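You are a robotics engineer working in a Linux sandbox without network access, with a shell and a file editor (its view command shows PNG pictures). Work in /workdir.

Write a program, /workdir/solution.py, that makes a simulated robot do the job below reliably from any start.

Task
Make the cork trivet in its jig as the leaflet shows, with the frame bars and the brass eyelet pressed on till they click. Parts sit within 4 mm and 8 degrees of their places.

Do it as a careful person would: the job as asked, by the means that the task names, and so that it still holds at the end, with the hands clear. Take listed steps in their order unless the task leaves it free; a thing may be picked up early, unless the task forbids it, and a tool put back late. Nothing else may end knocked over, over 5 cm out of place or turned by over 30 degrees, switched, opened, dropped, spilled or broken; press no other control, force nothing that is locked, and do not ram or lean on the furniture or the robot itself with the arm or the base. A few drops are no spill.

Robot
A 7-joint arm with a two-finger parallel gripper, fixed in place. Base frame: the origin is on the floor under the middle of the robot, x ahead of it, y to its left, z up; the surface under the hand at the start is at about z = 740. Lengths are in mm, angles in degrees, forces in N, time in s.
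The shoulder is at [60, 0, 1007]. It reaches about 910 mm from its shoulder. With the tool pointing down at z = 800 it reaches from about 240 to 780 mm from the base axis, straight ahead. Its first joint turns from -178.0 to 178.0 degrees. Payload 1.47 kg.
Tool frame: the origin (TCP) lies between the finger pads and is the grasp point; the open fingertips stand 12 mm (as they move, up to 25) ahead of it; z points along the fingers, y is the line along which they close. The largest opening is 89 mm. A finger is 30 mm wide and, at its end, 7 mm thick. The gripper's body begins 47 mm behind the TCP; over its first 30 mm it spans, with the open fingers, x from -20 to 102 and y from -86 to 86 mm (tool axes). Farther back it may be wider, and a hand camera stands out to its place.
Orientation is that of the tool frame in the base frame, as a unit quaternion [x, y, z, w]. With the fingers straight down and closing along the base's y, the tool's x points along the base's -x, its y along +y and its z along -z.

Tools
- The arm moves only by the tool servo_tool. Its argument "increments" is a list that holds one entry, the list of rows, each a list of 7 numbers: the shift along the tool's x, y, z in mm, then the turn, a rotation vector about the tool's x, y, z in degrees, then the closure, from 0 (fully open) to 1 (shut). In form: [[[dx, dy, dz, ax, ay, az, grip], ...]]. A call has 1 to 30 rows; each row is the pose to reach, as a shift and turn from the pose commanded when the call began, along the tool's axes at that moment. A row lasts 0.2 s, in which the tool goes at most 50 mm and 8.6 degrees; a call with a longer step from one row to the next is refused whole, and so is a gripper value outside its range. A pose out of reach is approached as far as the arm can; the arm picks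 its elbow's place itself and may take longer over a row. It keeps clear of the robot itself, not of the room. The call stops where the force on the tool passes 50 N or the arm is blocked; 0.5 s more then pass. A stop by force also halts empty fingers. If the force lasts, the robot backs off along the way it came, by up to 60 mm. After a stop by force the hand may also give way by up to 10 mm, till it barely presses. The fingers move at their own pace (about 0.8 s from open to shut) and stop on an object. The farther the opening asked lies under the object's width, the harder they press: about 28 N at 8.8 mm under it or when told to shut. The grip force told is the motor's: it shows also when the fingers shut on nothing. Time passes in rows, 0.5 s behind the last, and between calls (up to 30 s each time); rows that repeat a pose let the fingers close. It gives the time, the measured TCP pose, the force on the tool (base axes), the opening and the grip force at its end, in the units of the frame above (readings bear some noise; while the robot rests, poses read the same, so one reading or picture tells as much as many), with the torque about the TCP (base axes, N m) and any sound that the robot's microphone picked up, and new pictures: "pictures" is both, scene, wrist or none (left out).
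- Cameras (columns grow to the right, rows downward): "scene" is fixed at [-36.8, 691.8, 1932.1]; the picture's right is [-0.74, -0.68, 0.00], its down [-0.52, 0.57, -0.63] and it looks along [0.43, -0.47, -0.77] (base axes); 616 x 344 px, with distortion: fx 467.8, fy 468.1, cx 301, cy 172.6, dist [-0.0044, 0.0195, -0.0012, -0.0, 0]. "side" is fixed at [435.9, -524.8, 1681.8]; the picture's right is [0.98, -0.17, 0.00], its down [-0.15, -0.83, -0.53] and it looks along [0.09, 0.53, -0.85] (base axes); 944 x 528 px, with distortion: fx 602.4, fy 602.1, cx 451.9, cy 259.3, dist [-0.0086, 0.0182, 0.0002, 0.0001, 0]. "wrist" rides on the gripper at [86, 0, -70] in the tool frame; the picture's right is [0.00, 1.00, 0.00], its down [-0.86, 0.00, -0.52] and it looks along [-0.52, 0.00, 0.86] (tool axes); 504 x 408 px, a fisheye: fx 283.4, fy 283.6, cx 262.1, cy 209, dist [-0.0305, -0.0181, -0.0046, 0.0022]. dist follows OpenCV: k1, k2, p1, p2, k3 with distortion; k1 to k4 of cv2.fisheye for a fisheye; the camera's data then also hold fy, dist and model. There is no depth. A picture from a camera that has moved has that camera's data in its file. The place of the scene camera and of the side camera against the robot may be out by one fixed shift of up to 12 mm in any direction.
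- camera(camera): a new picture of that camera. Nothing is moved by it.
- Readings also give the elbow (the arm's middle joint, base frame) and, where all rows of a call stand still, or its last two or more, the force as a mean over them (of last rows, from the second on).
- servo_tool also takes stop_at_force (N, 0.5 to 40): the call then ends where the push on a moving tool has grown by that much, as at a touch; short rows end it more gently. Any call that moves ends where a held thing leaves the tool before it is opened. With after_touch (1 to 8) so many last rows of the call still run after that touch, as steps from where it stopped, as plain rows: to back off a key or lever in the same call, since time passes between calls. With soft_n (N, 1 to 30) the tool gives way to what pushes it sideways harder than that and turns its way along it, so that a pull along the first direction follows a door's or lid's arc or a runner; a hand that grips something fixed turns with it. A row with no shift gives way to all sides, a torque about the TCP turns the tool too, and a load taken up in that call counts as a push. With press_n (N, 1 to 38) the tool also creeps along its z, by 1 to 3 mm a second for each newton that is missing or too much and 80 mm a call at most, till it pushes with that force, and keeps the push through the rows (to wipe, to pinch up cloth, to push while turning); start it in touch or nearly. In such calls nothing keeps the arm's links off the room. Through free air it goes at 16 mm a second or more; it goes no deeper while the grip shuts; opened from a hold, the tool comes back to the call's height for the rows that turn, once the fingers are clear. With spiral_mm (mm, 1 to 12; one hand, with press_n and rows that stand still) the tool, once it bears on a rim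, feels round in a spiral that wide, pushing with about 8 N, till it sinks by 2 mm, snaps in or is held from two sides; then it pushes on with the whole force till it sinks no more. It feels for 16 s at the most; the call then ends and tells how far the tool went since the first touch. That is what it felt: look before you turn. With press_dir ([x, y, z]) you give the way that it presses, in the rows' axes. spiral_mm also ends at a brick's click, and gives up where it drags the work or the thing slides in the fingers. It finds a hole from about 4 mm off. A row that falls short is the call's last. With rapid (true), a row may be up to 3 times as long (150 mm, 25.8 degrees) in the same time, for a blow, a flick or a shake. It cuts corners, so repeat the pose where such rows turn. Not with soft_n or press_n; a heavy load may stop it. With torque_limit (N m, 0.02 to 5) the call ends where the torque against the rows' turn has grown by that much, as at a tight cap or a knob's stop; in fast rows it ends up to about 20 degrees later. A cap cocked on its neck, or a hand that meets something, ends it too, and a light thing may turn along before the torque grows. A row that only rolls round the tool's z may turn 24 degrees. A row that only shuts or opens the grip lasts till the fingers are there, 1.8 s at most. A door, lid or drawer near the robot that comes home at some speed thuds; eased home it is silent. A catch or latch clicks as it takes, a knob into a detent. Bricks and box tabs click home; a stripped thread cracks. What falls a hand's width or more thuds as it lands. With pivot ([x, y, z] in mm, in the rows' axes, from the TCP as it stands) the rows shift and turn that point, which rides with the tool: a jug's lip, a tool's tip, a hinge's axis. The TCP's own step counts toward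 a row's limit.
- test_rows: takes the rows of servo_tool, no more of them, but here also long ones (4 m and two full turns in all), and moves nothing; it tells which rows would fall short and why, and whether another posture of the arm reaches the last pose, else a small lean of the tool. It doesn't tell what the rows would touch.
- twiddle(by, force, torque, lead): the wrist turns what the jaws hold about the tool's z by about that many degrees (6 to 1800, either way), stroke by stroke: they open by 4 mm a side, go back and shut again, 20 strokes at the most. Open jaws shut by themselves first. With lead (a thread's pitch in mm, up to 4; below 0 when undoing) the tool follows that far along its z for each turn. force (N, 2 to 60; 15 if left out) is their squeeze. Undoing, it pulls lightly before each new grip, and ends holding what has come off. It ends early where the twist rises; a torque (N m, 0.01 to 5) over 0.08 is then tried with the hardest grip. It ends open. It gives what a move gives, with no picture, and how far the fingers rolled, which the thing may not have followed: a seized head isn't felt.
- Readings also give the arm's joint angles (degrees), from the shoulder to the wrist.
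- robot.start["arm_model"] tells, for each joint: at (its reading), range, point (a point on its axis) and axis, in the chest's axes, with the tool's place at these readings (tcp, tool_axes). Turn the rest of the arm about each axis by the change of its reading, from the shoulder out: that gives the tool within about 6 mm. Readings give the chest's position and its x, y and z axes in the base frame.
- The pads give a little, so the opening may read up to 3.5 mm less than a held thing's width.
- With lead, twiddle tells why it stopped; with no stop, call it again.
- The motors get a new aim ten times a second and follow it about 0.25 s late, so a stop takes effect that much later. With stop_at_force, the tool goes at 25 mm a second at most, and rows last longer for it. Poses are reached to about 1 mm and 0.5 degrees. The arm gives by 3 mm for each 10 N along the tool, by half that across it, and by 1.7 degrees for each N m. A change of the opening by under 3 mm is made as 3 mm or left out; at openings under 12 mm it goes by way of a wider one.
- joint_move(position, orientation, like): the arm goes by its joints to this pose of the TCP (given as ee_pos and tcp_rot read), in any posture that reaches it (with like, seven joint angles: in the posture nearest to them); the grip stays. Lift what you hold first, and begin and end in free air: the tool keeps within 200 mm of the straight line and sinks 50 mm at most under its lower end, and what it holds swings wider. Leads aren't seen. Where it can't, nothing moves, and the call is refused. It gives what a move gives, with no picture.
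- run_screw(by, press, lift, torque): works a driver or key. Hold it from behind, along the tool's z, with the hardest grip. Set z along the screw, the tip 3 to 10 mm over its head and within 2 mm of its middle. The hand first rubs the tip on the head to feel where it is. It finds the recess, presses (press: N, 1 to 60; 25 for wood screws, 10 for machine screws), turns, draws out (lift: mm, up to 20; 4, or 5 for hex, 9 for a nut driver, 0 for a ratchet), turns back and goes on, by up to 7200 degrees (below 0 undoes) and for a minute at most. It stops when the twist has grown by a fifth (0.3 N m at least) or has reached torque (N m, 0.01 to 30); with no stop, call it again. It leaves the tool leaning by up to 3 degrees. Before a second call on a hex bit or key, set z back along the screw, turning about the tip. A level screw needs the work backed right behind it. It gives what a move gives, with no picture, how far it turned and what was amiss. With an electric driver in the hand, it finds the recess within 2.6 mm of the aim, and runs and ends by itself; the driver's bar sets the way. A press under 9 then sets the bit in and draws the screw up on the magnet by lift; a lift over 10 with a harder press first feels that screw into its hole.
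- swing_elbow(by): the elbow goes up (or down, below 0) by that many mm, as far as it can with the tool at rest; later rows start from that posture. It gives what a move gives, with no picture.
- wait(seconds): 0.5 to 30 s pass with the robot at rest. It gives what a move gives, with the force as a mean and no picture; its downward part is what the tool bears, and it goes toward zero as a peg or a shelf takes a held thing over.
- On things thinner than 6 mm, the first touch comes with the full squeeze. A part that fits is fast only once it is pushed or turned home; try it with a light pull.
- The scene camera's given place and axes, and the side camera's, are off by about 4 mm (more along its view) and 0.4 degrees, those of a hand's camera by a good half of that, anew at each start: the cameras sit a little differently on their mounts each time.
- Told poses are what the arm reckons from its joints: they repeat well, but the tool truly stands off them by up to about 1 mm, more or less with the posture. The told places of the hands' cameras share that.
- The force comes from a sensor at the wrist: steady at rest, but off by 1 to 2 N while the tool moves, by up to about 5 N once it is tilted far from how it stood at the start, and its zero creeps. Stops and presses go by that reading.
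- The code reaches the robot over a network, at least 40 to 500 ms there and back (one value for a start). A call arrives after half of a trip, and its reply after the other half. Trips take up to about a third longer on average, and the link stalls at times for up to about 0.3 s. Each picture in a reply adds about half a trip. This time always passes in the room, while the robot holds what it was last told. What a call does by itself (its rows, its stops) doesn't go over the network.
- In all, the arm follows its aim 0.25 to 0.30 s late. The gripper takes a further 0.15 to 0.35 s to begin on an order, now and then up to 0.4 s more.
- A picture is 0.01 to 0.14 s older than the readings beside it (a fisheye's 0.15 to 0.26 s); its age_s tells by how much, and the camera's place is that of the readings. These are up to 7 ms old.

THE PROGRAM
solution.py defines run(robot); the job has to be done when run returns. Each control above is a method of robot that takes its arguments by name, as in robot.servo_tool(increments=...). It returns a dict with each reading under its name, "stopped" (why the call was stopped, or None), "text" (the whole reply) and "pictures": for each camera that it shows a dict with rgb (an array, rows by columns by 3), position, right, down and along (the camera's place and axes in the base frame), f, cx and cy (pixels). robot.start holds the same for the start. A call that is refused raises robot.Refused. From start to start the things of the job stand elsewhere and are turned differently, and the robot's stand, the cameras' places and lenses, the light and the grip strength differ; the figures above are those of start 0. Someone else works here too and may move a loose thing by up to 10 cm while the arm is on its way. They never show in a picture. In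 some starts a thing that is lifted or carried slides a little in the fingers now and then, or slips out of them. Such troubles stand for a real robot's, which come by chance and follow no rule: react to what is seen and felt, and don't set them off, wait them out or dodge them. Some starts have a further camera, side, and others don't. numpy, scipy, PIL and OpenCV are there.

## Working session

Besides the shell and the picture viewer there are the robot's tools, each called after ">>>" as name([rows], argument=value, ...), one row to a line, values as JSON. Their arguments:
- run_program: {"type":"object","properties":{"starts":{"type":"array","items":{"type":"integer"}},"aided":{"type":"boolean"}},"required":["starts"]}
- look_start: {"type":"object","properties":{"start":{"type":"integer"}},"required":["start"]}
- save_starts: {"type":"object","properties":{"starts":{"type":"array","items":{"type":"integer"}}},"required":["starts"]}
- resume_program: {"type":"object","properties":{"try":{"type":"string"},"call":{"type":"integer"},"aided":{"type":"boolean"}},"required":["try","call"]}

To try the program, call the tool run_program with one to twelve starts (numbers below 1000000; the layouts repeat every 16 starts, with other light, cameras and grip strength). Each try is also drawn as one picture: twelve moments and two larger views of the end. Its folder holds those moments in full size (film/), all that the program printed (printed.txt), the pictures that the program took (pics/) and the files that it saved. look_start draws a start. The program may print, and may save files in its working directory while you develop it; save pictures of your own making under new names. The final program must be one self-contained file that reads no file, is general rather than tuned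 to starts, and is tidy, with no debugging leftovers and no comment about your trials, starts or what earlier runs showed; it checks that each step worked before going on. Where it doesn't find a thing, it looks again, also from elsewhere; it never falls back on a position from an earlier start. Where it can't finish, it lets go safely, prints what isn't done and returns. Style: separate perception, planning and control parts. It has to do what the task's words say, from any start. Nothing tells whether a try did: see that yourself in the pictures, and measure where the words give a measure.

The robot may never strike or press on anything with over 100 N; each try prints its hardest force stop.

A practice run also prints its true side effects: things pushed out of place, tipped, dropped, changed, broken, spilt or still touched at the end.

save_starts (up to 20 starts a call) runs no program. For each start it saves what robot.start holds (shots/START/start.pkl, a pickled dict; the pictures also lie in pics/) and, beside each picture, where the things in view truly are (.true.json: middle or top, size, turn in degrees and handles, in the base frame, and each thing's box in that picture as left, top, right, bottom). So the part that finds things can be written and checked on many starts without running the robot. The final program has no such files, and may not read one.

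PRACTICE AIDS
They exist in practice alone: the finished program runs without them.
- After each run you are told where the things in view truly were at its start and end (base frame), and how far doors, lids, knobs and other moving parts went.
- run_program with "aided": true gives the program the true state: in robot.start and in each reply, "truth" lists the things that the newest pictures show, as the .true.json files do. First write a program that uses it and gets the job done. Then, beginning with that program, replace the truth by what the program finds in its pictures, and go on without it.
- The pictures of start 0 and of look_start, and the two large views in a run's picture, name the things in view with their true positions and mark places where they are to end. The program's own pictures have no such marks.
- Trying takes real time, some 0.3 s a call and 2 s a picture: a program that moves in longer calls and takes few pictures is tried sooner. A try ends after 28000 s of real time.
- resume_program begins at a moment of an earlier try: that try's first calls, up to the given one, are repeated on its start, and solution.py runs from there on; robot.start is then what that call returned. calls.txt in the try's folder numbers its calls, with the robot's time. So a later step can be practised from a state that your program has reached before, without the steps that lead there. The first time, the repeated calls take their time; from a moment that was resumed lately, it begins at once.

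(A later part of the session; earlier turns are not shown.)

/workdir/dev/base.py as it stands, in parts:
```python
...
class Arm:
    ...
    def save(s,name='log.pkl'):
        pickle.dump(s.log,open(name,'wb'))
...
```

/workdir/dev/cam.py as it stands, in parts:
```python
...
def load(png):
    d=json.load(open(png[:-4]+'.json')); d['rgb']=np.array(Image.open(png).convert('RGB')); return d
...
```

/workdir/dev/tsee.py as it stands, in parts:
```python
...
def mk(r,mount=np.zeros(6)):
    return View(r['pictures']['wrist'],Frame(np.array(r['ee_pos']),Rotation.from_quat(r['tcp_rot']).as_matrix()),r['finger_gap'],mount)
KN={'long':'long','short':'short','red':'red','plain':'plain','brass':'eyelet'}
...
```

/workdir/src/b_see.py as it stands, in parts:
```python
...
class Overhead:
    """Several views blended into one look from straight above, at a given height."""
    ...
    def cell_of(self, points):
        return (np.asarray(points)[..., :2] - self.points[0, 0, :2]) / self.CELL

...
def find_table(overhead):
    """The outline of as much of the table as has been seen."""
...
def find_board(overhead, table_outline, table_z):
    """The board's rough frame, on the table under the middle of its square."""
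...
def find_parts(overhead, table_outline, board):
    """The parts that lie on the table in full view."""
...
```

```bash
cd /workdir; ls -la . src dev runs; cat src/a_kit.py
```

```text
.:
total 16408
drwxr-xr-x  8 agent agent    4096 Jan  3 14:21 .
drwxr-xr-x 22 root  root     4096 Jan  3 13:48 ..
drwxr-xr-x  2 agent agent    4096 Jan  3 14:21 dev
drwxr-xr-x  2 agent agent    4096 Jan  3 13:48 pics
drwxr-xr-x 14 agent agent    4096 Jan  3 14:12 runs
drwxr-xr-x 18 agent agent    4096 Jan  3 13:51 shots
-rw-r--r--  1 agent agent 2495542 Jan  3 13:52 side0.png
-rw-r--r--  1 agent agent 2560395 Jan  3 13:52 side1.png
-rw-r--r--  1 agent agent 2407069 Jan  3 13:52 side2.png
-rw-r--r--  1 agent agent 2280707 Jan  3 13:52 side3.png
-rw-r--r--  1 agent agent    6000 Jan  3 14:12 solution.py
drwxr-xr-x  2 agent agent    4096 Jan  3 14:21 src
drwxr-xr-x  3 agent agent    4096 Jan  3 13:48 start0
-rw-r--r--  1 agent agent     464 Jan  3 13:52 summ.py
-rw-r--r--  1 agent agent 2891217 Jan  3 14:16 v.png
-rw-r--r--  1 agent agent 4110246 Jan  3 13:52 wrists.png

dev:
total 44
drwxr-xr-x 2 agent agent 4096 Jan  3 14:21 .
drwxr-xr-x 8 agent agent 4096 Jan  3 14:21 ..
-rw-r--r-- 1 agent agent 3967 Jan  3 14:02 ba.py
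-rw-r--r-- 1 agent agent 2571 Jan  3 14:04 base.py
-rw-r--r-- 1 agent agent 1905 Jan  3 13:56 cam.py
-rw-r--r-- 1 agent agent 1809 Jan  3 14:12 collect.py
-rw-r--r-- 1 agent agent 1620 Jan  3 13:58 kin.py
-rw-r--r-- 1 agent agent  196 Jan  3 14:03 m2.pkl
-rw-r--r-- 1 agent agent  609 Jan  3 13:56 mont.py
-rw-r--r-- 1 agent agent 1945 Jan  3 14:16 t.py
-rw-r--r-- 1 agent agent 2221 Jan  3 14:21 tsee.py

runs:
total 56
drwxr-xr-x 14 agent agent 4096 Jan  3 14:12 .
drwxr-xr-x  8 agent agent 4096 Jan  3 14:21 ..
drwxr-xr-x  3 agent agent 4096 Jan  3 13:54 002_start13
drwxr-xr-x  4 agent agent 4096 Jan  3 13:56 003_start2
drwxr-xr-x  4 agent agent 4096 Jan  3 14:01 004_start2
drwxr-xr-x  4 agent agent 4096 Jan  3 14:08 005_start2
drwxr-xr-x  4 agent agent 4096 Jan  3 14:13 006_start16
drwxr-xr-x  4 agent agent 4096 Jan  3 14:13 006_start19
drwxr-xr-x  4 agent agent 4096 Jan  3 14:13 006_start20
drwxr-xr-x  4 agent agent 4096 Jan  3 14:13 006_start22
drwxr-xr-x  4 agent agent 4096 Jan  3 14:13 006_start24
drwxr-xr-x  4 agent agent 4096 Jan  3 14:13 006_start25
drwxr-xr-x  4 agent agent 4096 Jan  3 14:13 006_start28
drwxr-xr-x  4 agent agent 4096 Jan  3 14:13 006_start29

src:
total 36
drwxr-xr-x 2 agent agent  4096 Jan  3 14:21 .
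drwxr-xr-x 8 agent agent  4096 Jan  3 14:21 ..
-rw-r--r-- 1 agent agent  6531 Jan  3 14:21 a_kit.py
-rw-r--r-- 1 agent agent 19151 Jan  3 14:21 b_see.py
"""Makes the cork trivet in its jig: long bars, short bars, red corks, plain corks, eyelet.

The file has five parts: the shapes of the kit and the hand, perception, planning, control,
and the job that ties them together. Lengths are in mm, angles in degrees, forces in N.
"""
import copy
import itertools
from dataclasses import dataclass, replace

import cv2
import numpy as np
from scipy.ndimage import gaussian_filter1d, map_coordinates
from scipy.optimize import least_squares
from scipy.spatial.transform import Rotation

# ======================================================================================
# Shapes of the kit and the hand
# ======================================================================================

# Heights are counted from the table. The board's x axis points along its tab.
TABLE_GUESS = 740.0
BOARD_HALF, BOARD_TOP, RIB_TOP, PEG_TOP = 72.8, 9.0, 20.0, 22.5
TAB_END, TAB_HALF, TAB_HOLE, TAB_HOLE_RADIUS = 129.8, 24.9, 104.9, 8.0
JIG_HALF, JIG_TOP = 88.0, 8.0
LEAFLET_WIDTH, LEAFLET_DEPTH, LEAFLET_HEIGHT = 420.0, 193.0, 265.0
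SIZE = {'long': (145.6, 18.0, 16.0), 'short': (109.2, 18.0, 16.0),
        'red': (49.0, 24.0, 24.0), 'plain': (49.0, 24.0, 24.0), 'eyelet': (23.6, 23.6, 17.3)}
NAME = {'long': 'long bar', 'short': 'short bar', 'red': 'red cork', 'plain': 'plain cork',
        'eyelet': 'eyelet'}
BARS, CORKS = ('long', 'short'), ('red', 'plain')
HOLE_OFFSET, HOLE_RADIUS = {'long': 45.0, 'short': 33.0}, 3.4
RING_OUTER, RING_INNER = 11.1, 5.3
FULL_OPENING, FINGER_HALF_WIDTH = 89.0, 15.0
UP = np.array([0.0, 0.0, 1.0])


@dataclass(frozen=True)
class Seat:
    """Where a part belongs on the board: its middle, its turn and the height of its top."""
    kind: str
    x: float
    y: float
    yaw: float
    top: float


# The leaflet's steps in their order. Red corks lie along the tab, plain ones across it.
SEATS = ([Seat('long', 0.0, 63.8 * s, 0.0, 25.0) for s in (1, -1)]
         + [Seat('short', 63.8 * s, 0.0, 90.0, 25.0) for s in (-1, 1)]
         + [Seat('red', 28.4 * s, y * s, 0.0, 33.0) for s in (1, -1) for y in (42.3, 14.6)]
         + [Seat('plain', -x * s, 28.4 * s, 90.0, 33.0) for s in (1, -1) for x in (42.3, 14.6)]
         + [Seat('eyelet', TAB_HOLE, 0.0, 0.0, 18.0)])


def unit(angle):
    return np.array([np.cos(np.radians(angle)), np.sin(np.radians(angle)), 0.0])


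def bearing(vector):
    return float(np.degrees(np.arctan2(vector[1], vector[0])))


def wrap(angle, period=360.0):
    return (angle + period / 2) % period - period / 2


def turn(rotation_vector):
    return Rotation.from_rotvec(rotation_vector, degrees=True).as_matrix()


@dataclass(frozen=True, eq=False)
class Frame:
    """A rigid placement: an origin and three axes (the matrix's columns)."""
    origin: np.ndarray
    axes: np.ndarray

    @staticmethod
    def level(origin, yaw):
        return Frame(np.array(origin, float), turn(yaw * UP))

    @property
    def yaw(self):
        return bearing(self.axes[:, 0])

    def outward(self, points):
        return np.asarray(points, float) @ self.axes.T + self.origin

    def inward(self, points):
        return (np.asarray(points, float) - self.origin) @ self.axes

    def then(self, other):
        return Frame(self.outward(other.origin), self.axes @ other.axes)

    def inverse(self):
        return Frame(self.inward(np.zeros(3)), self.axes.T)

    def nudged(self, change):
        """The frame shifted by change[:3] and turned by change[3:], along its own axes."""
        return self.then(Frame(np.array(change[:3], float), turn(change[3:])))


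@dataclass(frozen=True, eq=False)
class Box:
    frame: Frame
    half: np.ndarray

    @staticmethod
    def between(low, high):
        low, high = np.array(low, float), np.array(high, float)
        return Box(Frame.level((low + high) / 2, 0.0), np.abs(high - low) / 2)

    def within(self, frame):
        return Box(frame.then(self.frame), self.half)

    def distance(self, points):
        excess = np.abs(self.frame.inward(points)) - self.half
        return np.linalg.norm(np.maximum(excess, 0), axis=-1) + np.minimum(excess.max(-1), 0)

    def skin(self, spacing):
        """Points that cover the surface."""
        ticks = [np.linspace(-1, 1, int(np.ceil(2 * h / spacing)) + 1) for h in self.half]
        grid = np.stack(np.meshgrid(*ticks), -1).reshape(-1, 3)
        return self.frame.outward(grid[np.abs(grid).max(1) > 0.999] * self.half)


@dataclass(frozen=True, eq=False)
class Leaflet:
    """The tent-shaped leaflet; its frame lies on the table, with y along the ridge."""
    frame: Frame

    def distance(self, points):
        local = np.abs(self.frame.inward(points))
        slope = np.arctan2(LEAFLET_DEPTH / 2, LEAFLET_HEIGHT)
        face = (local[..., 0] - LEAFLET_DEPTH / 2) * np.cos(slope) + local[..., 2] * np.sin(slope)
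        return np.max([face, local[..., 1] - LEAFLET_WIDTH / 2, local[..., 2] - LEAFLET_HEIGHT], 0)

    def skin(self, spacing):
        across = np.linspace(-1, 1, int(2 * LEAFLET_HEIGHT / spacing) | 1)
        along = np.linspace(-1, 1, int(LEAFLET_WIDTH / spacing))
        return self.frame.outward([(a * LEAFLET_DEPTH / 2, b * LEAFLET_WIDTH / 2,
                                    (1 - abs(a)) * LEAFLET_HEIGHT) for a in across for b in along])


@dataclass(eq=False)
class Part:
    """A loose part. Its frame lies in its middle, with x along it and z up when it lies right."""
    kind: str
    frame: Frame

    @property
    def box(self):
        return Box(self.frame, np.array(SIZE[self.kind]) / 2)


def tip_reach(gap):
    """How far the fingertips stand ahead of the TCP; they swing on 55 mm links."""
    return float(np.sqrt(55.0 ** 2 - (gap / 2 - 9.0) ** 2) - 30.0)


def finger_boxes(gap):
    """The fingers and their links in the tool frame, the two tips first."""
    tip, width = tip_reach(gap), FINGER_HALF_WIDTH
    pieces = ((0, 7, 0, 20), (0, 11, 20, 38), (-2, 24, 38, 54), (-6, 42, 54, 100))
    return [Box.between((-width, side * (gap / 2 + inner), tip - near),
                        (width, side * (gap / 2 + outer), tip - far))
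            for inner, outer, near, far in pieces for side in (1, -1)]


PALM = Box.between((-22, -52, -47), (22, 52, -77))
HAND_BODY = [PALM,
             Box.between((-40, -55, -77), (40, 55, -150)),
             Box.between((-72, -22, -95), (-40, 22, -150)),
             Box.between((66, -24, -55), (114, 24, -108)),
             Box.between((40, -12, -108), (95, 12, -150)),
             Box.between((-46, -46, -150), (46, 46, -300))]
```

```bash
cd /workdir; cat src/b_see.py
```

```text
# ======================================================================================
# Perception
# ======================================================================================

BRIGHTNESS, WARMTH, HUE = range(3)  # the layers of a picture in which edges are sought
WARM = 0.3                          # the hue above which a spot is wood, cork or brass
FIXED = 1e-3                        # the spread of a quantity that a fit must leave alone
ON_TABLE = (20, 20, FIXED, FIXED, FIXED, 20)


class View:
    """A picture of the hand's fisheye camera, with its colours told against the table's."""

    def __init__(self, picture, tool, gap, mount, table_tint=None):
        axes = np.array([picture['right'], picture['down'], picture['along']], float).T
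        self.camera = Frame(np.array(picture['position'], float), axes).nudged(mount)
        self.tool = tool
        self.focal = np.array([picture['f'], picture['fy']], float)
        self.middle = np.array([picture['cx'], picture['cy']], float)
        self.distortion = np.array(picture['dist'], float)
        rgb = np.asarray(picture['rgb'], np.float32) + 4
        self.clear = self._field_of_view(rgb.shape[:2])
        for box in finger_boxes(gap) + [PALM]:
            self.hide(box.within(tool))
        logs = np.log(cv2.GaussianBlur(rgb, (0, 0), 0.8))
        tone = np.dstack([logs[..., 0] - logs[..., 1], logs[..., 1] - logs[..., 2], logs[..., 1]])
        self.table_tint = self._table_tint(tone, table_tint)
        self.tone = (tone - self.table_tint).astype(np.float32)  # redness, yellowness, lightness
        red_green, green_blue, green = self.table_tint
        balanced = rgb / np.exp([green + red_green, green, green - green_blue])
        self.layers = (balanced[..., 0],
                       balanced[..., 0] - 0.25 * balanced[..., 1] - 0.75 * balanced[..., 2],
                       hue(self.tone))

    def _field_of_view(self, shape):
        rows, columns = np.indices(shape)
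        radius = np.hypot(columns - self.middle[0], rows - self.middle[1])
        clear = np.zeros(shape, np.uint8)
        clear[2:-2, 2:-2] = radius[2:-2, 2:-2] < 0.93 * self.focal[0]
        return clear

    def _table_tint(self, tone, earlier):
        usable = tone[(self.clear > 0) & (tone[..., 2] > np.log(35))]
        green = usable[usable[:, 0] < np.percentile(usable[:, 0], 10) + 0.08]
        tint = np.median(green, axis=0)
        return earlier if earlier is not None and tint[0] > earlier[0] + 0.12 else tint

    def project(self, points):
        local = self.camera.inward(points)
        sideways = np.linalg.norm(local[..., :2], axis=-1, keepdims=True) + 1e-9
        angle = np.minimum(np.arctan2(sideways, local[..., 2:]), 1.3)
        stretch = 1 + sum(k * angle ** (2 * i + 2) for i, k in enumerate(self.distortion))
        return local[..., :2] / sideways * angle * stretch * self.focal + self.middle

    def hide(self, shape, margin=3):
        """Marks the part of the picture that a convex shape covers."""
        hull = cv2.convexHull(np.round(self.project(shape.skin(15))).astype(np.int32))
        self.clear = self.clear.copy()
        cv2.fillConvexPoly(self.clear, hull, 0)
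        cv2.polylines(self.clear, [hull], True, 0, 2 * margin + 1)

    def without(self, shapes):
        view = copy.copy(self)
        for shape in shapes:
            view.hide(shape)
        return view

    def remounted(self, change):
        view = copy.copy(self)
        view.camera = self.camera.nudged(change)
        return view

    def shows(self, pixels):
        return sample(self.clear, pixels, order=0) > 0


def hue(tone):
    return tone[..., 0] + 0.75 * tone[..., 1]


def sample(layer, pixels, order=1):
    return map_coordinates(layer, [pixels[..., 1], pixels[..., 0]], order=order)


def disc(radius):
    return cv2.getStructuringElement(cv2.MORPH_ELLIPSE, (2 * int(radius) + 1,) * 2)


def blobs(mask):
    """The connected regions of a mask, the largest first."""
    count, labels, stats, _ = cv2.connectedComponentsWithStats(mask.astype(np.uint8))
    for index in sorted(range(1, count), key=lambda i: -stats[i, cv2.CC_STAT_AREA]):
        yield labels == index


class Overhead:
    """Several views blended into one look from straight above, at a given height."""
    CELL = 2.0

    def __init__(self, views, middle, half, height):
        ticks = np.arange(-half, half, self.CELL)
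        x, y = np.meshgrid(middle[0] + ticks, middle[1] + ticks)
        self.points = np.dstack([x, y, np.full_like(x, height)])
        total, tone = np.zeros(x.shape), np.zeros(self.points.shape)
        for view in views:
            pixels = view.project(self.points).astype(np.float32)
            rays = view.camera.origin - self.points
            steepness = rays[..., 2] / np.linalg.norm(rays, axis=-1)
            weight = cv2.remap(view.clear, pixels, None, cv2.INTER_NEAREST) * steepness ** 16
            weight[steepness < 0.62] = 0
            tone += weight[..., None] * cv2.remap(view.tone, pixels, None, cv2.INTER_LINEAR)
            total += weight
        self.seen = total > 0
        self.tone = tone / np.maximum(total, 1e-12)[..., None]
        self.warm = self.seen & (hue(self.tone) > WARM)
        self.green = self.seen & (self.tone[..., 0] < 0.08) & (np.abs(self.tone[..., 1]) < 0.12)

    def cell_of(self, points):
        return (np.asarray(points)[..., :2] - self.points[0, 0, :2]) / self.CELL

    def inside(self, outline):
        mask = np.zeros(self.seen.shape, np.uint8)
        cv2.fillConvexPoly(mask, np.round(self.cell_of(outline)).astype(np.int32), 1)
        return mask > 0


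def find_table(overhead):
    """The outline of as much of the table as has been seen."""
    green = cv2.morphologyEx(overhead.green.astype(np.uint8), cv2.MORPH_OPEN, disc(4))
    region = next(blobs(green), None)
    if region is None:
        return None
    return cv2.convexHull(overhead.points[region][:, :2].astype(np.float32))[:, 0]


def find_board(overhead, table_outline, table_z):
    """The board's rough frame, on the table under the middle of its square."""
    wood = (overhead.warm & overhead.inside(table_outline)).astype(np.uint8)
    wood = cv2.morphologyEx(cv2.morphologyEx(wood, cv2.MORPH_CLOSE, disc(2)), cv2.MORPH_OPEN, disc(7))
    for region in blobs(wood):
        points = overhead.points[region]
        if not 0.9 < len(points) * overhead.CELL ** 2 / (2 * BOARD_HALF) ** 2 < 1.35:
            continue
        best_share, best = 0.0, None
        for yaw in range(0, 360, 2):
            frame = Frame.level([*(points.mean(0) - 10.5 * unit(yaw))[:2], table_z], yaw)
            x, y, _ = frame.inward(points).T
            on_square = np.maximum(np.abs(x), np.abs(y)) < BOARD_HALF + 1
            on_tab = (x > 0) & (x < TAB_END + 1) & (np.abs(y) < TAB_HALF + 1)
            share = np.mean(on_square | on_tab)
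            if share > best_share:
                best_share, best = share, frame
        if best_share > 0.93:
            return best
    return None


def find_leaflet(overhead, table_outline, table_z, robot_xy):
    """The leaflet, from the edge on which its white face meets the table."""
    redness, yellowness, lightness = np.moveaxis(overhead.tone, -1, 0)
    paper = overhead.seen & (redness > 0.09) & (redness < 0.3) & (yellowness < 0.1) & (lightness > 0.05)
    paper &= cv2.erode(overhead.inside(table_outline).astype(np.uint8), disc(8)) > 0
    paper = cv2.morphologyEx(paper.astype(np.uint8), cv2.MORPH_CLOSE, disc(3))
    for region in itertools.islice(blobs(cv2.morphologyEx(paper, cv2.MORPH_OPEN, disc(3))), 3):
        points = overhead.points[region]
        away = bearing(points.mean(0)[:2] - robot_xy)
        rims = []
        for yaw in np.arange(away - 50, away + 50, 0.5):
            depth = points @ unit(yaw)
            front = np.percentile(depth, 0.2)
            rims.append((np.sum(depth < front + 8), yaw, front))
        _, yaw, front = max(rims)
        along = points[points @ unit(yaw) < front + 12] @ unit(yaw + 90)
        if abs(np.ptp(along) - LEAFLET_WIDTH) < 25:
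            middle = (front + LEAFLET_DEPTH / 2) * unit(yaw) + (along.min() + along.max()) / 2 * unit(yaw + 90)
            return Leaflet(Frame.level(middle + table_z * UP, yaw))
    return None


def best_footprint(mask, length, width, cell):
    """Where a rectangle fills a mask best and has it empty all round: score, fill, cell, yaw."""
    reach = int((np.hypot(length, width) / 2 + 14) / cell)
    x, y = np.meshgrid(*[np.arange(-reach, reach + 1) * cell] * 2)
    best = (-1.0, 0.0, None, 0.0)
    for yaw in np.arange(0, 180, 4.0 if length > width else 45.0):
        c, s, _ = unit(yaw)
        ends, sides = np.abs(x * c + y * s) - length / 2, np.abs(y * c - x * s) - width / 2
        core = (ends < -2) & (sides < -2)
        caps, flanks = (np.abs(ends - 7) < 5) & (sides < 0), (np.abs(sides - 7) < 5) & (ends < 0)
        fill, spill = (cv2.filter2D(mask, -1, kernel.astype(np.float32), borderType=cv2.BORDER_CONSTANT)
                       for kernel in (core / core.sum(), (caps / caps.sum() + flanks / flanks.sum()) / 2))
        _, score, _, (column, row) = cv2.minMaxLoc(fill - spill)
        if score > best[0]:
            best = (score, fill[row, column], (row, column), yaw)
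    return best


def split_blob(mask, points, tone, table_z):
    """Explains a warm region by parts, the longest first; parts may touch one another."""
    mask, parts = mask.astype(np.float32), []
    for kind in ('long', 'short', 'plain', 'eyelet'):
        length, width, _ = SIZE[kind]
        while mask.sum() * Overhead.CELL ** 2 > 0.62 * length * width:
            score, fill, cell, yaw = best_footprint(mask, length, width, Overhead.CELL)
            if score < 0.62 or fill < 0.88:
                break
            box = Part(kind, Frame.level(points[cell], yaw)).box
            distance = box.distance(points)
            redness, yellowness, _ = np.median(tone[(distance < -3) & (mask > 0)], axis=0)
            found = kind
            if redness > 0.65:
                found = 'red'
            elif kind == 'eyelet' and yellowness < 0.42:
                found = 'plain'
            if kind in BARS and found != kind:
                break
            parts.append(Part(found, Frame.level([*points[cell][:2], table_z + SIZE[found][2] / 2], yaw)))
            mask[distance < 4] = 0
    return parts


def find_parts(overhead, table_outline, board):
    """The parts that lie on the table in full view."""
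    x, y, _ = np.moveaxis(board.inward(overhead.points), -1, 0)
    on_board = (np.maximum(np.abs(x), np.abs(y)) < JIG_HALF - 3) | (
        (x > 0) & (x < TAB_END + 5) & (np.abs(y) < TAB_HALF + 5))
    mask = (overhead.warm & overhead.inside(table_outline) & ~on_board).astype(np.uint8)
    mask = cv2.morphologyEx(cv2.morphologyEx(mask, cv2.MORPH_CLOSE, disc(2)), cv2.MORPH_OPEN, disc(2))
    unseen = cv2.dilate((~overhead.seen).astype(np.uint8), disc(1),
                        borderType=cv2.BORDER_CONSTANT, borderValue=1) > 0
    parts = []
    for region in blobs(mask):
        area = region.sum() * overhead.CELL ** 2
        if area < 300:
            break
        if area > 12000 or (region & unseen).any():
            continue
        rows, columns = np.nonzero(region)
        window = np.s_[max(rows.min() - 8, 0):rows.max() + 9, max(columns.min() - 8, 0):columns.max() + 9]
        parts += split_blob(region[window], overhead.points[window], overhead.tone[window], board.origin[2])
    return parts


class Outline:
    """Points on a shape's edges, each with its direction, its darker side and its layer."""

    def __init__(self):
        self.rows = []

    def line(self, start, end, outward, layer, spacing=4.0):
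        start, end = np.array(start, float), np.array(end, float)
        length = np.linalg.norm(end - start)
        for share in np.linspace(0, 1, int(length / spacing) + 2):
            self.rows.append([*(start + share * (end - start)), *((end - start) / length), *outward, layer])

    def ring(self, middle, radius, sign, layer, count=16):
        for angle in np.arange(count) * 360.0 / count:
            self.rows.append([*(middle + radius * unit(angle)), *unit(angle + 90), *(sign * unit(angle)), layer])

    def holes(self, kind, frame):
        for side in (1, -1):
            middle = frame.outward([side * HOLE_OFFSET[kind], 0, SIZE[kind][2] / 2])
            self.ring(middle, HOLE_RADIUS, -1, BRIGHTNESS)

    def arrays(self):
        table = np.array(self.rows)
        return table[:, :3], table[:, 3:6], table[:, 6:9], table[:, 9].astype(int)


def seat_frame(seat):
    return Frame.level([seat.x, seat.y, seat.top - SIZE[seat.kind][2] / 2], seat.yaw)


def board_outline(filled, eye):
    """The board's edges that stand out against the jig or the table, seen from a point."""
    outline = Outline()

    def rim(middle, direction, half_length, height):
        middle, along = middle + height * UP, half_length * unit(direction + 90)
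        if (eye - middle) @ unit(direction) < 0:
            outline.line(middle - along, middle + along, unit(direction), BRIGHTNESS)

    bars = [seat for seat in filled if seat.kind in BARS]
    for direction in (0, 90, 180, 270):
        covered = any(unit(direction)[:2] @ (seat.x, seat.y) > 1 for seat in bars)
        if covered:
            rim(BOARD_HALF * unit(direction), direction, 50, bars[0].top)
        elif direction:
            rim(BOARD_HALF * unit(direction), direction, 48 if bars else 69, BOARD_TOP)
        elif not bars:
            for side in (90, 270):
                rim(BOARD_HALF * unit(0) + 56 * unit(side), 0, 13, BOARD_TOP)
    for side in (90, 270):
        rim(107 * unit(0) + TAB_HALF * unit(side), side, 19, BOARD_TOP)
    rim(TAB_END * unit(0), 0, TAB_HALF - 3, BOARD_TOP)
    if not any(seat.kind == 'eyelet' for seat in filled):
        outline.ring(np.array([TAB_HOLE, 0, BOARD_TOP]), TAB_HOLE_RADIUS, -1, BRIGHTNESS, 24)
    for seat in bars:
        outline.holes(seat.kind, seat_frame(seat))
    return outline


def part_outline(kind, eye):
    """A part's edges in its own frame, seen from a point."""
    outline = Outline()
    x, y, z = np.array(SIZE[kind]) / 2
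    if kind in BARS:
        for side in (1, -1):
            outline.line((2 - x, side * y, z), (x - 2, side * y, z), (0, side, 0), WARMTH)
            outline.line((side * x, 2 - y, z), (side * x, y - 2, z), (side, 0, 0), WARMTH, 1.5)
        outline.holes(kind, Frame.level(np.zeros(3), 0))
    elif kind == 'eyelet':
        outline.ring(z * UP, RING_OUTER, 1, WARMTH, 32)
        outline.ring(z * UP, RING_INNER, -1, WARMTH, 24)
    else:
        facing, spread = np.arctan2(eye[2], eye[1]), np.arccos(y / np.hypot(eye[1], eye[2]))
        along = np.array([1.0, 0, 0])
        for side in (1, -1):
            normal = np.array([0, np.cos(facing + side * spread), np.sin(facing + side * spread)])
            outline.line(y * normal - (x - 4) * along, y * normal + (x - 4) * along, normal, HUE, 2.5)
            end_in_view = side * eye[0] > x
            for angle in facing + np.pi * end_in_view + np.linspace(-0.9, 0.9, 10):
                spoke = np.array([0, np.cos(angle), np.sin(angle)])
                outward = -side * along if end_in_view and abs(eye[0]) < x else side * along
                outline.rows.append([*(side * x * along + (y - 0.5) * spoke), *np.cross(along, spoke),
                                     *outward, HUE])
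    return outline


def project_edges(view, frame, edges):
    """Where edge points fall in a picture, and the direction to their darker side."""
    points, directions, outward, _ = edges
    pixels = view.project(frame.outward(points))
    along = view.project(frame.outward(points + 0.1 * directions)) - pixels
    across = along[:, ::-1] * (-1, 1) / (np.linalg.norm(along, axis=1, keepdims=True) + 1e-9)
    side = np.sum((view.project(frame.outward(points + 0.1 * outward)) - pixels) * across, 1, keepdims=True)
    return pixels, across * np.where(side < 0, -1, 1)


def match_edges(view, frame, edges, reach):
    """Seeks each edge point's step in the picture: in view?, found?, its pixel, its direction."""
    pixels, across = project_edges(view, frame, edges)
    steps = np.arange(-reach - 1, reach + 1.01, 0.25)
    probes = pixels[:, None] + steps[:, None] * across[:, None]
    profiles = np.zeros(probes.shape[:2])
    for layer in set(edges[3]):
        profiles[edges[3] == layer] = sample(view.layers[layer], probes[edges[3] == layer])
    fall = -4 * gaussian_filter1d(profiles, 2.5, axis=1, order=1, mode='nearest')
    peak, index = fall[:, 4:-4].argmax(1) + 4, np.arange(len(fall))
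    before, top, after = (fall[index, peak + k] for k in (-1, 0, 1))
    offset = steps[peak] + 0.25 * np.clip((before - after) / (2 * (before - 2 * top + after) - 1e-9), -1, 1)
    visible = view.shows(pixels)
    found = visible & (top > 0.025) & (top >= before) & (top >= after)
    return visible, found, pixels + offset[:, None] * across, across


@dataclass
class Fit:
    frame: Frame
    mount: np.ndarray
    support: float        # the share of the edge points in view that the pictures bear out
    agreeing: np.ndarray  # which ones these are, in the last view


def align(views, outline_from, frame, spread, reaches, mount_spread=(FIXED,) * 6):
    """Fits a shape's frame, and the camera's seat on its mount, to the edges in the pictures."""
    spread = np.array([*spread, *mount_spread], float)
    free, change = spread > FIXED, np.zeros(12)
    edge_sets = [outline_from(frame.inward(view.camera.origin)).arrays() for view in views]

    def misses(values, matches):
        change[free] = values
        moved = frame.nudged(change[:6])
        return [np.sum((view.remounted(change[6:]).project(moved.outward(edges[0])) - pixels) * across, 1)
                for view, edges, (_, _, pixels, across) in zip(views, edge_sets, matches)]

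    def residuals(values, matches):
        kept = [miss[match[1]] for miss, match in zip(misses(values, matches), matches)]
        return np.concatenate([*kept, values / spread[free]])

    for reach in reaches:
        matches = [match_edges(view.remounted(change[6:]), frame.nudged(change[:6]), edges, reach)
                   for view, edges in zip(views, edge_sets)]
        values = least_squares(residuals, change[free], args=(matches,), loss='cauchy',
                               f_scale=max(0.5, reach / 4), max_nfev=15).x
        agreeing = [match[1] & (np.abs(miss) < 1.2) for miss, match in zip(misses(values, matches), matches)]
    in_view = sum(match[0].sum() for match in matches)
    return Fit(frame.nudged(change[:6]), change[6:].copy(),
               sum(a.sum() for a in agreeing) / max(in_view, 20), agreeing[-1])


def measure_board(views, board, filled, spread, mount_spread=(FIXED,) * 6, reaches=(3, 2, 1.5)):
    return align(views, lambda eye: board_outline(filled, eye), board, spread, reaches, mount_spread)


def measure_part(view, part, spread=ON_TABLE, reaches=(10, 6, 3, 2)):
    return align([view], lambda eye: part_outline(part.kind, eye), part.frame, spread, reaches)
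```

```bash
cd /workdir; cat solution.py; echo ------; cat dev/kin.py; echo ------; cat dev/tsee.py
```

```text
import numpy as np, pickle, os
from scipy.spatial.transform import Rotation as Rot
def down(yaw, tilt=0.0, az=0.0):
    R0 = np.diag([-1.0, 1.0, -1.0])
    R = Rot.from_euler('z', yaw, degrees=True).as_matrix() @ R0
    a = np.radians(az)
    return Rot.from_rotvec(np.radians(tilt)*np.array([np.sin(a), -np.cos(a), 0])).as_matrix() @ R
class Arm:
    def __init__(s, robot):
        s.r=robot; s.last=robot.start; s.grip=0.0; s.log=[]
        s.p,s.R=s.meas()
    def meas(s):
        return np.array(s.last['ee_pos'],float), Rot.from_quat(s.last['tcp_rot']).as_matrix()
    def go(s,p,R=None,grip=None,step=30,astep=7,hold=1,tag='',**kw):
        R=s.R if R is None else R
        if grip is not None: s.grip=grip
        p=np.array(p,float)
        while True:
            d=s.R.T@(p-s.p); rv=Rot.from_matrix(s.R.T@R).as_rotvec(degrees=True)
            n=max(1,int(np.ceil(max(np.linalg.norm(d)/step,np.linalg.norm(rv)/astep))))
            m=min(n,30-hold)
            rows=[[*(d*k/n),*(rv*k/n),s.grip] for k in range(1,m+1)]
            k2=dict(kw)
            if m==n: rows+= [rows[-1]]*hold
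            else: k2.pop('pictures',None)
            s.last=s.r.servo_tool(increments=[[[float(x) for x in r] for r in rows]],**k2)
            s.p=s.p+s.R@(d*m/n); s.R=s.R@Rot.from_rotvec(rv*m/n,degrees=True).as_matrix()
            mp,mR=s.meas()
            if s.last['stopped'] or np.linalg.norm(mp-s.p)>8 or Rot.from_matrix(mR@s.R.T).magnitude()>0.04:
                s.p,s.R=s.meas(); break
            if m==n: break
        mp,mR=s.meas()
        print(tag,'t',s.last['time_s'],'z',round(mp[2],1),'err',np.round(mp-p,1),'F',s.last['force'],'T',s.last['torque'],'gap',s.last['finger_gap'],s.last['grip_force'],(s.last['stopped'] or '')[:60],{k:v for k,v in s.last.items() if k not in KEYS})
        s.log.append((tag,s.last))
        return s.last
    def jm(s,K,p,R,tag='jm'):
        q=K.ik(np.array(p,float),R)
        s.last=s.r.joint_move(position=[float(x) for x in p],orientation=[float(x) for x in Rot.from_matrix(R).as_quat()],like=[float(x) for x in q])
        s.p,s.R=np.array(p,float),R
        print(tag,s.last['time_s'],np.round(q,1),s.last['joint angles'],np.round(s.meas()[0]-p,1))
    def save(s,name='log.pkl'):
        pickle.dump(s.log,open(name,'wb'))
KEYS={'stopped','text','time_s','ee_pos','tcp_rot','force','torque','finger_gap','grip_force','joint angles','elbow','chest position','chest axes','pictures','truth','mean force',"joints allow a turn about the tool's z of"}
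def ahead(g): return 12+np.sqrt(55**2-(35.465-(89-g)/2)**2)-42.04
def rotm(v):
    return Rot.from_rotvec(v).as_matrix()
class Kin:
    def __init__(s, start):
        m=start['arm_model']; C=np.array(start['chest axes'],float).T; o=np.array(start['chest position'],float)
        s.at=np.array(m['at'],float); s.lim=np.array(m['range'],float)
        s.pt=np.array(m['point'],float)@C.T+o; s.ax=np.array(m['axis'],float)@C.T; s.ax/=np.linalg.norm(s.ax,axis=1)[:,None]
        s.tcp=C@np.array(m['tcp'],float)+o; s.R0=Rot.from_matrix(C@np.array(m['tool_axes'],float).T).as_matrix()
        s.sh=s.pt[0]
    def fk(s,q):
        Rs=Rot.from_rotvec(s.ax*np.radians(np.asarray(q)-s.at)[:,None]).as_matrix()
        R=np.eye(3); t=np.zeros(3); P=[];A=[]
        for i in range(7):
            P.append(R@s.pt[i]+t); A.append(R@s.ax[i])
            t=t+R@(s.pt[i]-Rs[i]@s.pt[i]); R=R@Rs[i]
        return R@s.tcp+t, R@s.R0, np.array(P), np.array(A)
    def ik(s,p,R,q0=None):
        if q0 is None:
            az=np.degrees(np.arctan2(p[1]-s.sh[1],p[0]-s.sh[0]))
            q=np.array([az,30,0,100,0,50,0.])
            _,R1,_,A=s.fk(q)
            q[7-1]=np.degrees(np.arctan2(np.cross(R1[:,1],R[:,1])@A[6],R1[:,1]@R[:,1]))
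        else: q=np.array(q0,float)
        free=[0,1,3,4,5,6]
        for it in range(60):
            p1,R1,P,A=s.fk(q)
            e=np.r_[p-p1,300*Rot.from_matrix(R@R1.T).as_rotvec()]
            if np.linalg.norm(e)<0.1: return q
            J=np.vstack([np.cross(A,p1-P).T,300*A.T])[:,free]
            d=np.degrees(np.linalg.solve(J.T@J+25*np.eye(6),J.T@e))
            q[free]+=d*min(1,15/np.abs(d).max())
            q[3]=min(q[3],165)
        return None
def hp(h,pitch=0): return Rot.from_euler('ZXY',[h,180,pitch],degrees=True).as_matrix()
def run(robot):
    import io,contextlib
    a=Arm(robot); K=Kin(robot.start); T={}
    def upd():
        for t in a.last.get('truth',[]): T[(t['name'],tuple(t['centre']))]=t
    with contextlib.redirect_stdout(io.StringIO()):
        upd()
        az0=np.degrees(np.arctan2(a.p[1],a.p[0]-60)); pol=lambda az,r,z: np.array([60+r*np.cos(np.radians(az)),r*np.sin(np.radians(az)),z])
        a.go(pol(az0,400,1100)); a.jm(K,pol(az0,400,1100),hp(az0))
        c=np.mean([t['centre'] for t in T.values()],0); az=np.degrees(np.arctan2(c[1],c[0]-60))
        for d in (0,-35,35):
            a.go(pol(az+d,560,1050),hp(az+d,31),pictures='wrist',hold=3,tag='survey'); upd()
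        B=[t for t in T.values() if 'board' in t['name']][0]; y=B['yaw']; e=lambda h:np.array([np.cos(np.radians(h)),np.sin(np.radians(h)),0])
        c=np.array(B['centre'])-28.5*e(y); c[2]=0
        a.go(c-60*e(y+90)+[0,0,900],hp(y+90))
        for h,z in ((y+90,870),(y,840),(y+180,840)):
            if h==y+180: a.go(c-50*e(y+90)+[0,0,850],hp(y+90))
            a.go(c-35*e(h)+[0,0,z],hp(h),pictures='wrist',hold=3,tag='board'); upd()
        a.go(c-60*e(y+90)+[0,0,850],hp(y+90))
        for nm in ('long','short','brass','red','plain'):
            t=min([t for t in T.values() if t['name'].startswith(nm)],key=lambda t:np.hypot(t['centre'][0]-60,t['centre'][1]))
            p=np.array(t['centre']); p[2]=830; az=np.degrees(np.arctan2(p[1],p[0]-60))
            if np.hypot(p[0]-60,p[1])>640: continue
            h=t['yaw']+(0 if nm=='long' else 90); h=az+(h-az+90)%180-90
            a.go((a.p+p)/2*[.9,.9,1],hp(az)); a.go(p,hp(h),pictures='wrist',hold=3,tag=nm); upd()
    pickle.dump((a.log,list(T.values()),robot.start),open('log.pkl','wb'))
------
def rotm(v):
    return Rot.from_rotvec(v).as_matrix()
class Kin:
    def __init__(s, start):
        m=start['arm_model']; C=np.array(start['chest axes'],float).T; o=np.array(start['chest position'],float)
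        s.at=np.array(m['at'],float); s.lim=np.array(m['range'],float)
        s.pt=np.array(m['point'],float)@C.T+o; s.ax=np.array(m['axis'],float)@C.T; s.ax/=np.linalg.norm(s.ax,axis=1)[:,None]
        s.tcp=C@np.array(m['tcp'],float)+o; s.R0=Rot.from_matrix(C@np.array(m['tool_axes'],float).T).as_matrix()
        s.sh=s.pt[0]
    def fk(s,q):
        Rs=Rot.from_rotvec(s.ax*np.radians(np.asarray(q)-s.at)[:,None]).as_matrix()
        R=np.eye(3); t=np.zeros(3); P=[];A=[]
        for i in range(7):
            P.append(R@s.pt[i]+t); A.append(R@s.ax[i])
            t=t+R@(s.pt[i]-Rs[i]@s.pt[i]); R=R@Rs[i]
        return R@s.tcp+t, R@s.R0, np.array(P), np.array(A)
    def ik(s,p,R,q0=None):
        if q0 is None:
            az=np.degrees(np.arctan2(p[1]-s.sh[1],p[0]-s.sh[0]))
            q=np.array([az,30,0,100,0,50,0.])
            _,R1,_,A=s.fk(q)
            q[7-1]=np.degrees(np.arctan2(np.cross(R1[:,1],R[:,1])@A[6],R1[:,1]@R[:,1]))
        else: q=np.array(q0,float)
        free=[0,1,3,4,5,6]
        for it in range(60):
            p1,R1,P,A=s.fk(q)
            e=np.r_[p-p1,300*Rot.from_matrix(R@R1.T).as_rotvec()]
            if np.linalg.norm(e)<0.1: return q
            J=np.vstack([np.cross(A,p1-P).T,300*A.T])[:,free]
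            d=np.degrees(np.linalg.solve(J.T@J+25*np.eye(6),J.T@e))
            q[free]+=d*min(1,15/np.abs(d).max())
            q[3]=min(q[3],165)
        return None
------
import sys,glob,pickle,time
exec(open('src/a_kit.py').read()+open('src/b_see.py').read())
from PIL import Image
def mk(r,mount=np.zeros(6)):
    return View(r['pictures']['wrist'],Frame(np.array(r['ee_pos']),Rotation.from_quat(r['tcp_rot']).as_matrix()),r['finger_gap'],mount)
KN={'long':'long','short':'short','red':'red','plain':'plain','brass':'eyelet'}
def err(p,T):
    c=[t for t in T if KN.get(t['name'].split()[0])==p.kind]
    t=min(c,key=lambda t:np.linalg.norm(np.array(t['centre'][:2])-p.frame.origin[:2]))
    return np.round([*(p.frame.origin[:2]-t['centre'][:2]),0 if p.kind=='eyelet' else wrap(p.frame.yaw-t['yaw']-(90 if p.kind=='short' else 0),180)],1)
if __name__=='__main__':
  for f in sorted(glob.glob('runs/006_*/log.pkl')):
    log,T,st=pickle.load(open(f,'rb')); t0=time.time()
    V=[mk(r) for t,r in log if t=='survey']
    mid=V[0].tool.origin
    O=Overhead(V,mid,620,749); tab=find_table(O); B=find_board(O,tab,740)
    L=find_leaflet(Overhead(V,mid,620,740),tab,740,np.array([60,0]))
    tb=[t for t in T if 'board' in t['name']][0]; tl=[t for t in T if 'leaf' in t['name']]
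    print(f[9:16],'board',(B.outward([28.5,0,0])[:2]-tb['centre'][:2]).round(1),round(B.yaw-tb['yaw'],1),'leaf',L and (L.frame.origin[:2].round(),round(L.frame.yaw)),[(t['centre'],t['yaw']+90) for t in tl])
    VB=[mk(r) for t,r in log if t=='board']
    F=measure_board(VB,B,[],ON_TABLE,(3,3,3,.4,.4,.4),(12,8,4,2,1.5)); B=F.frame
    print('   cal',(B.outward([28.5,0,0])[:2]-tb['centre'][:2]).round(1),round(B.yaw-tb['yaw'],1),F.mount.round(2),round(F.support,2))
    V=[v.remounted(F.mount).without([L] if L else []) for v in V]
    P=find_parts(Overhead(V,mid,620,751),tab,B); E=np.array([err(p,T) for p in P])
    print('   parts',[sum(p.kind==k for p in P) for k in SIZE],abs(E).max(0),round(time.time()-t0,1),'s')
    for t,r in log:
        if t in KN:
            v=mk(r,F.mount); P=find_parts(Overhead([v],v.tool.origin,160,751),tab,B)
            if not P: print('      ',t,'NONE'); continue
            p=min(P,key=lambda p:np.linalg.norm(p.frame.origin[:2]-v.tool.origin[:2])); f_=measure_part(v,p)
            print('      ',t,p.kind,err(p,T),err(Part(p.kind,f_.frame),T),round(f_.support,2),len(P))
```

```bash
cd /workdir; cat > dev/vov.py <<'E'
import sys
sys.argv=sys.argv
exec(open('dev/tsee.py').read().split("if __name__")[0])
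ims=[]
for f in sorted(glob.glob('runs/006_*/log.pkl')):
    log,T,st=pickle.load(open(f,'rb'))
    V=[mk(r) for t,r in log if t=='survey']
    mid=V[0].tool.origin
    O=Overhead(V,mid,620,751); tab=find_table(O); B=find_board(O,tab,740)
    im=np.clip(np.dstack([O.tone[...,0]*200+60,O.tone[...,1]*200+60,O.tone[...,2]*100+100]),0,255).astype(np.uint8); im[~O.seen]=0
    im=np.ascontiguousarray(im)
    P=find_parts(O,tab,B)
    cv2.polylines(im,[np.round(O.cell_of(tab)).astype(np.int32)],True,(255,255,255),1)
    for t in T:
        if t['name'].split()[0] in KN:
            ok=any(np.linalg.norm(p.frame.origin[:2]-t['centre'][:2])<12 and p.kind==KN[t['name'].split()[0]] for p in P)
            if not ok: cv2.circle(im,tuple(int(x) for x in O.cell_of(t['centre'])),20,(255,255,0),1); print(f,t['name'],t['centre'])
    cv2.circle(im,tuple(int(x) for x in O.cell_of([60,0])),5,(255,0,255),-1)
    ims.append(im)
Image.fromarray(np.vstack([np.hstack(ims[:3]),np.hstack(ims[3:6])])).save('v.png')
E
python3 dev/vov.py
```

```text
runs/006_start16/log.pkl red stained cork [508.0, -202.0, 752.0]
runs/006_start16/log.pkl long frame bar [413.0, 38.0, 748.0]
runs/006_start19/log.pkl long frame bar [410.0, 131.0, 748.0]
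runs/006_start19/log.pkl brass eyelet [553.0, 220.0, 748.0]
runs/006_start20/log.pkl plain cork [475.0, -295.0, 752.0]
runs/006_start20/log.pkl brass eyelet [545.0, -46.0, 748.0]
runs/006_start22/log.pkl long frame bar [523.0, 296.0, 748.0]
runs/006_start24/log.pkl red stained cork [467.0, -274.0, 752.0]
runs/006_start24/log.pkl long frame bar [474.0, -81.0, 748.0]
runs/006_start25/log.pkl red stained cork [353.0, -461.0, 752.0]
runs/006_start25/log.pkl plain cork [294.0, -427.0, 752.0]
runs/006_start28/log.pkl red stained cork [408.0, 119.0, 752.0]
runs/006_start28/log.pkl plain cork [593.0, 15.0, 752.0]
runs/006_start28/log.pkl brass eyelet [516.0, 167.0, 748.0]
runs/006_start29/log.pkl red stained cork [515.0, -238.0, 752.0]
runs/006_start29/log.pkl short frame bar [535.0, 71.0, 748.0]
```

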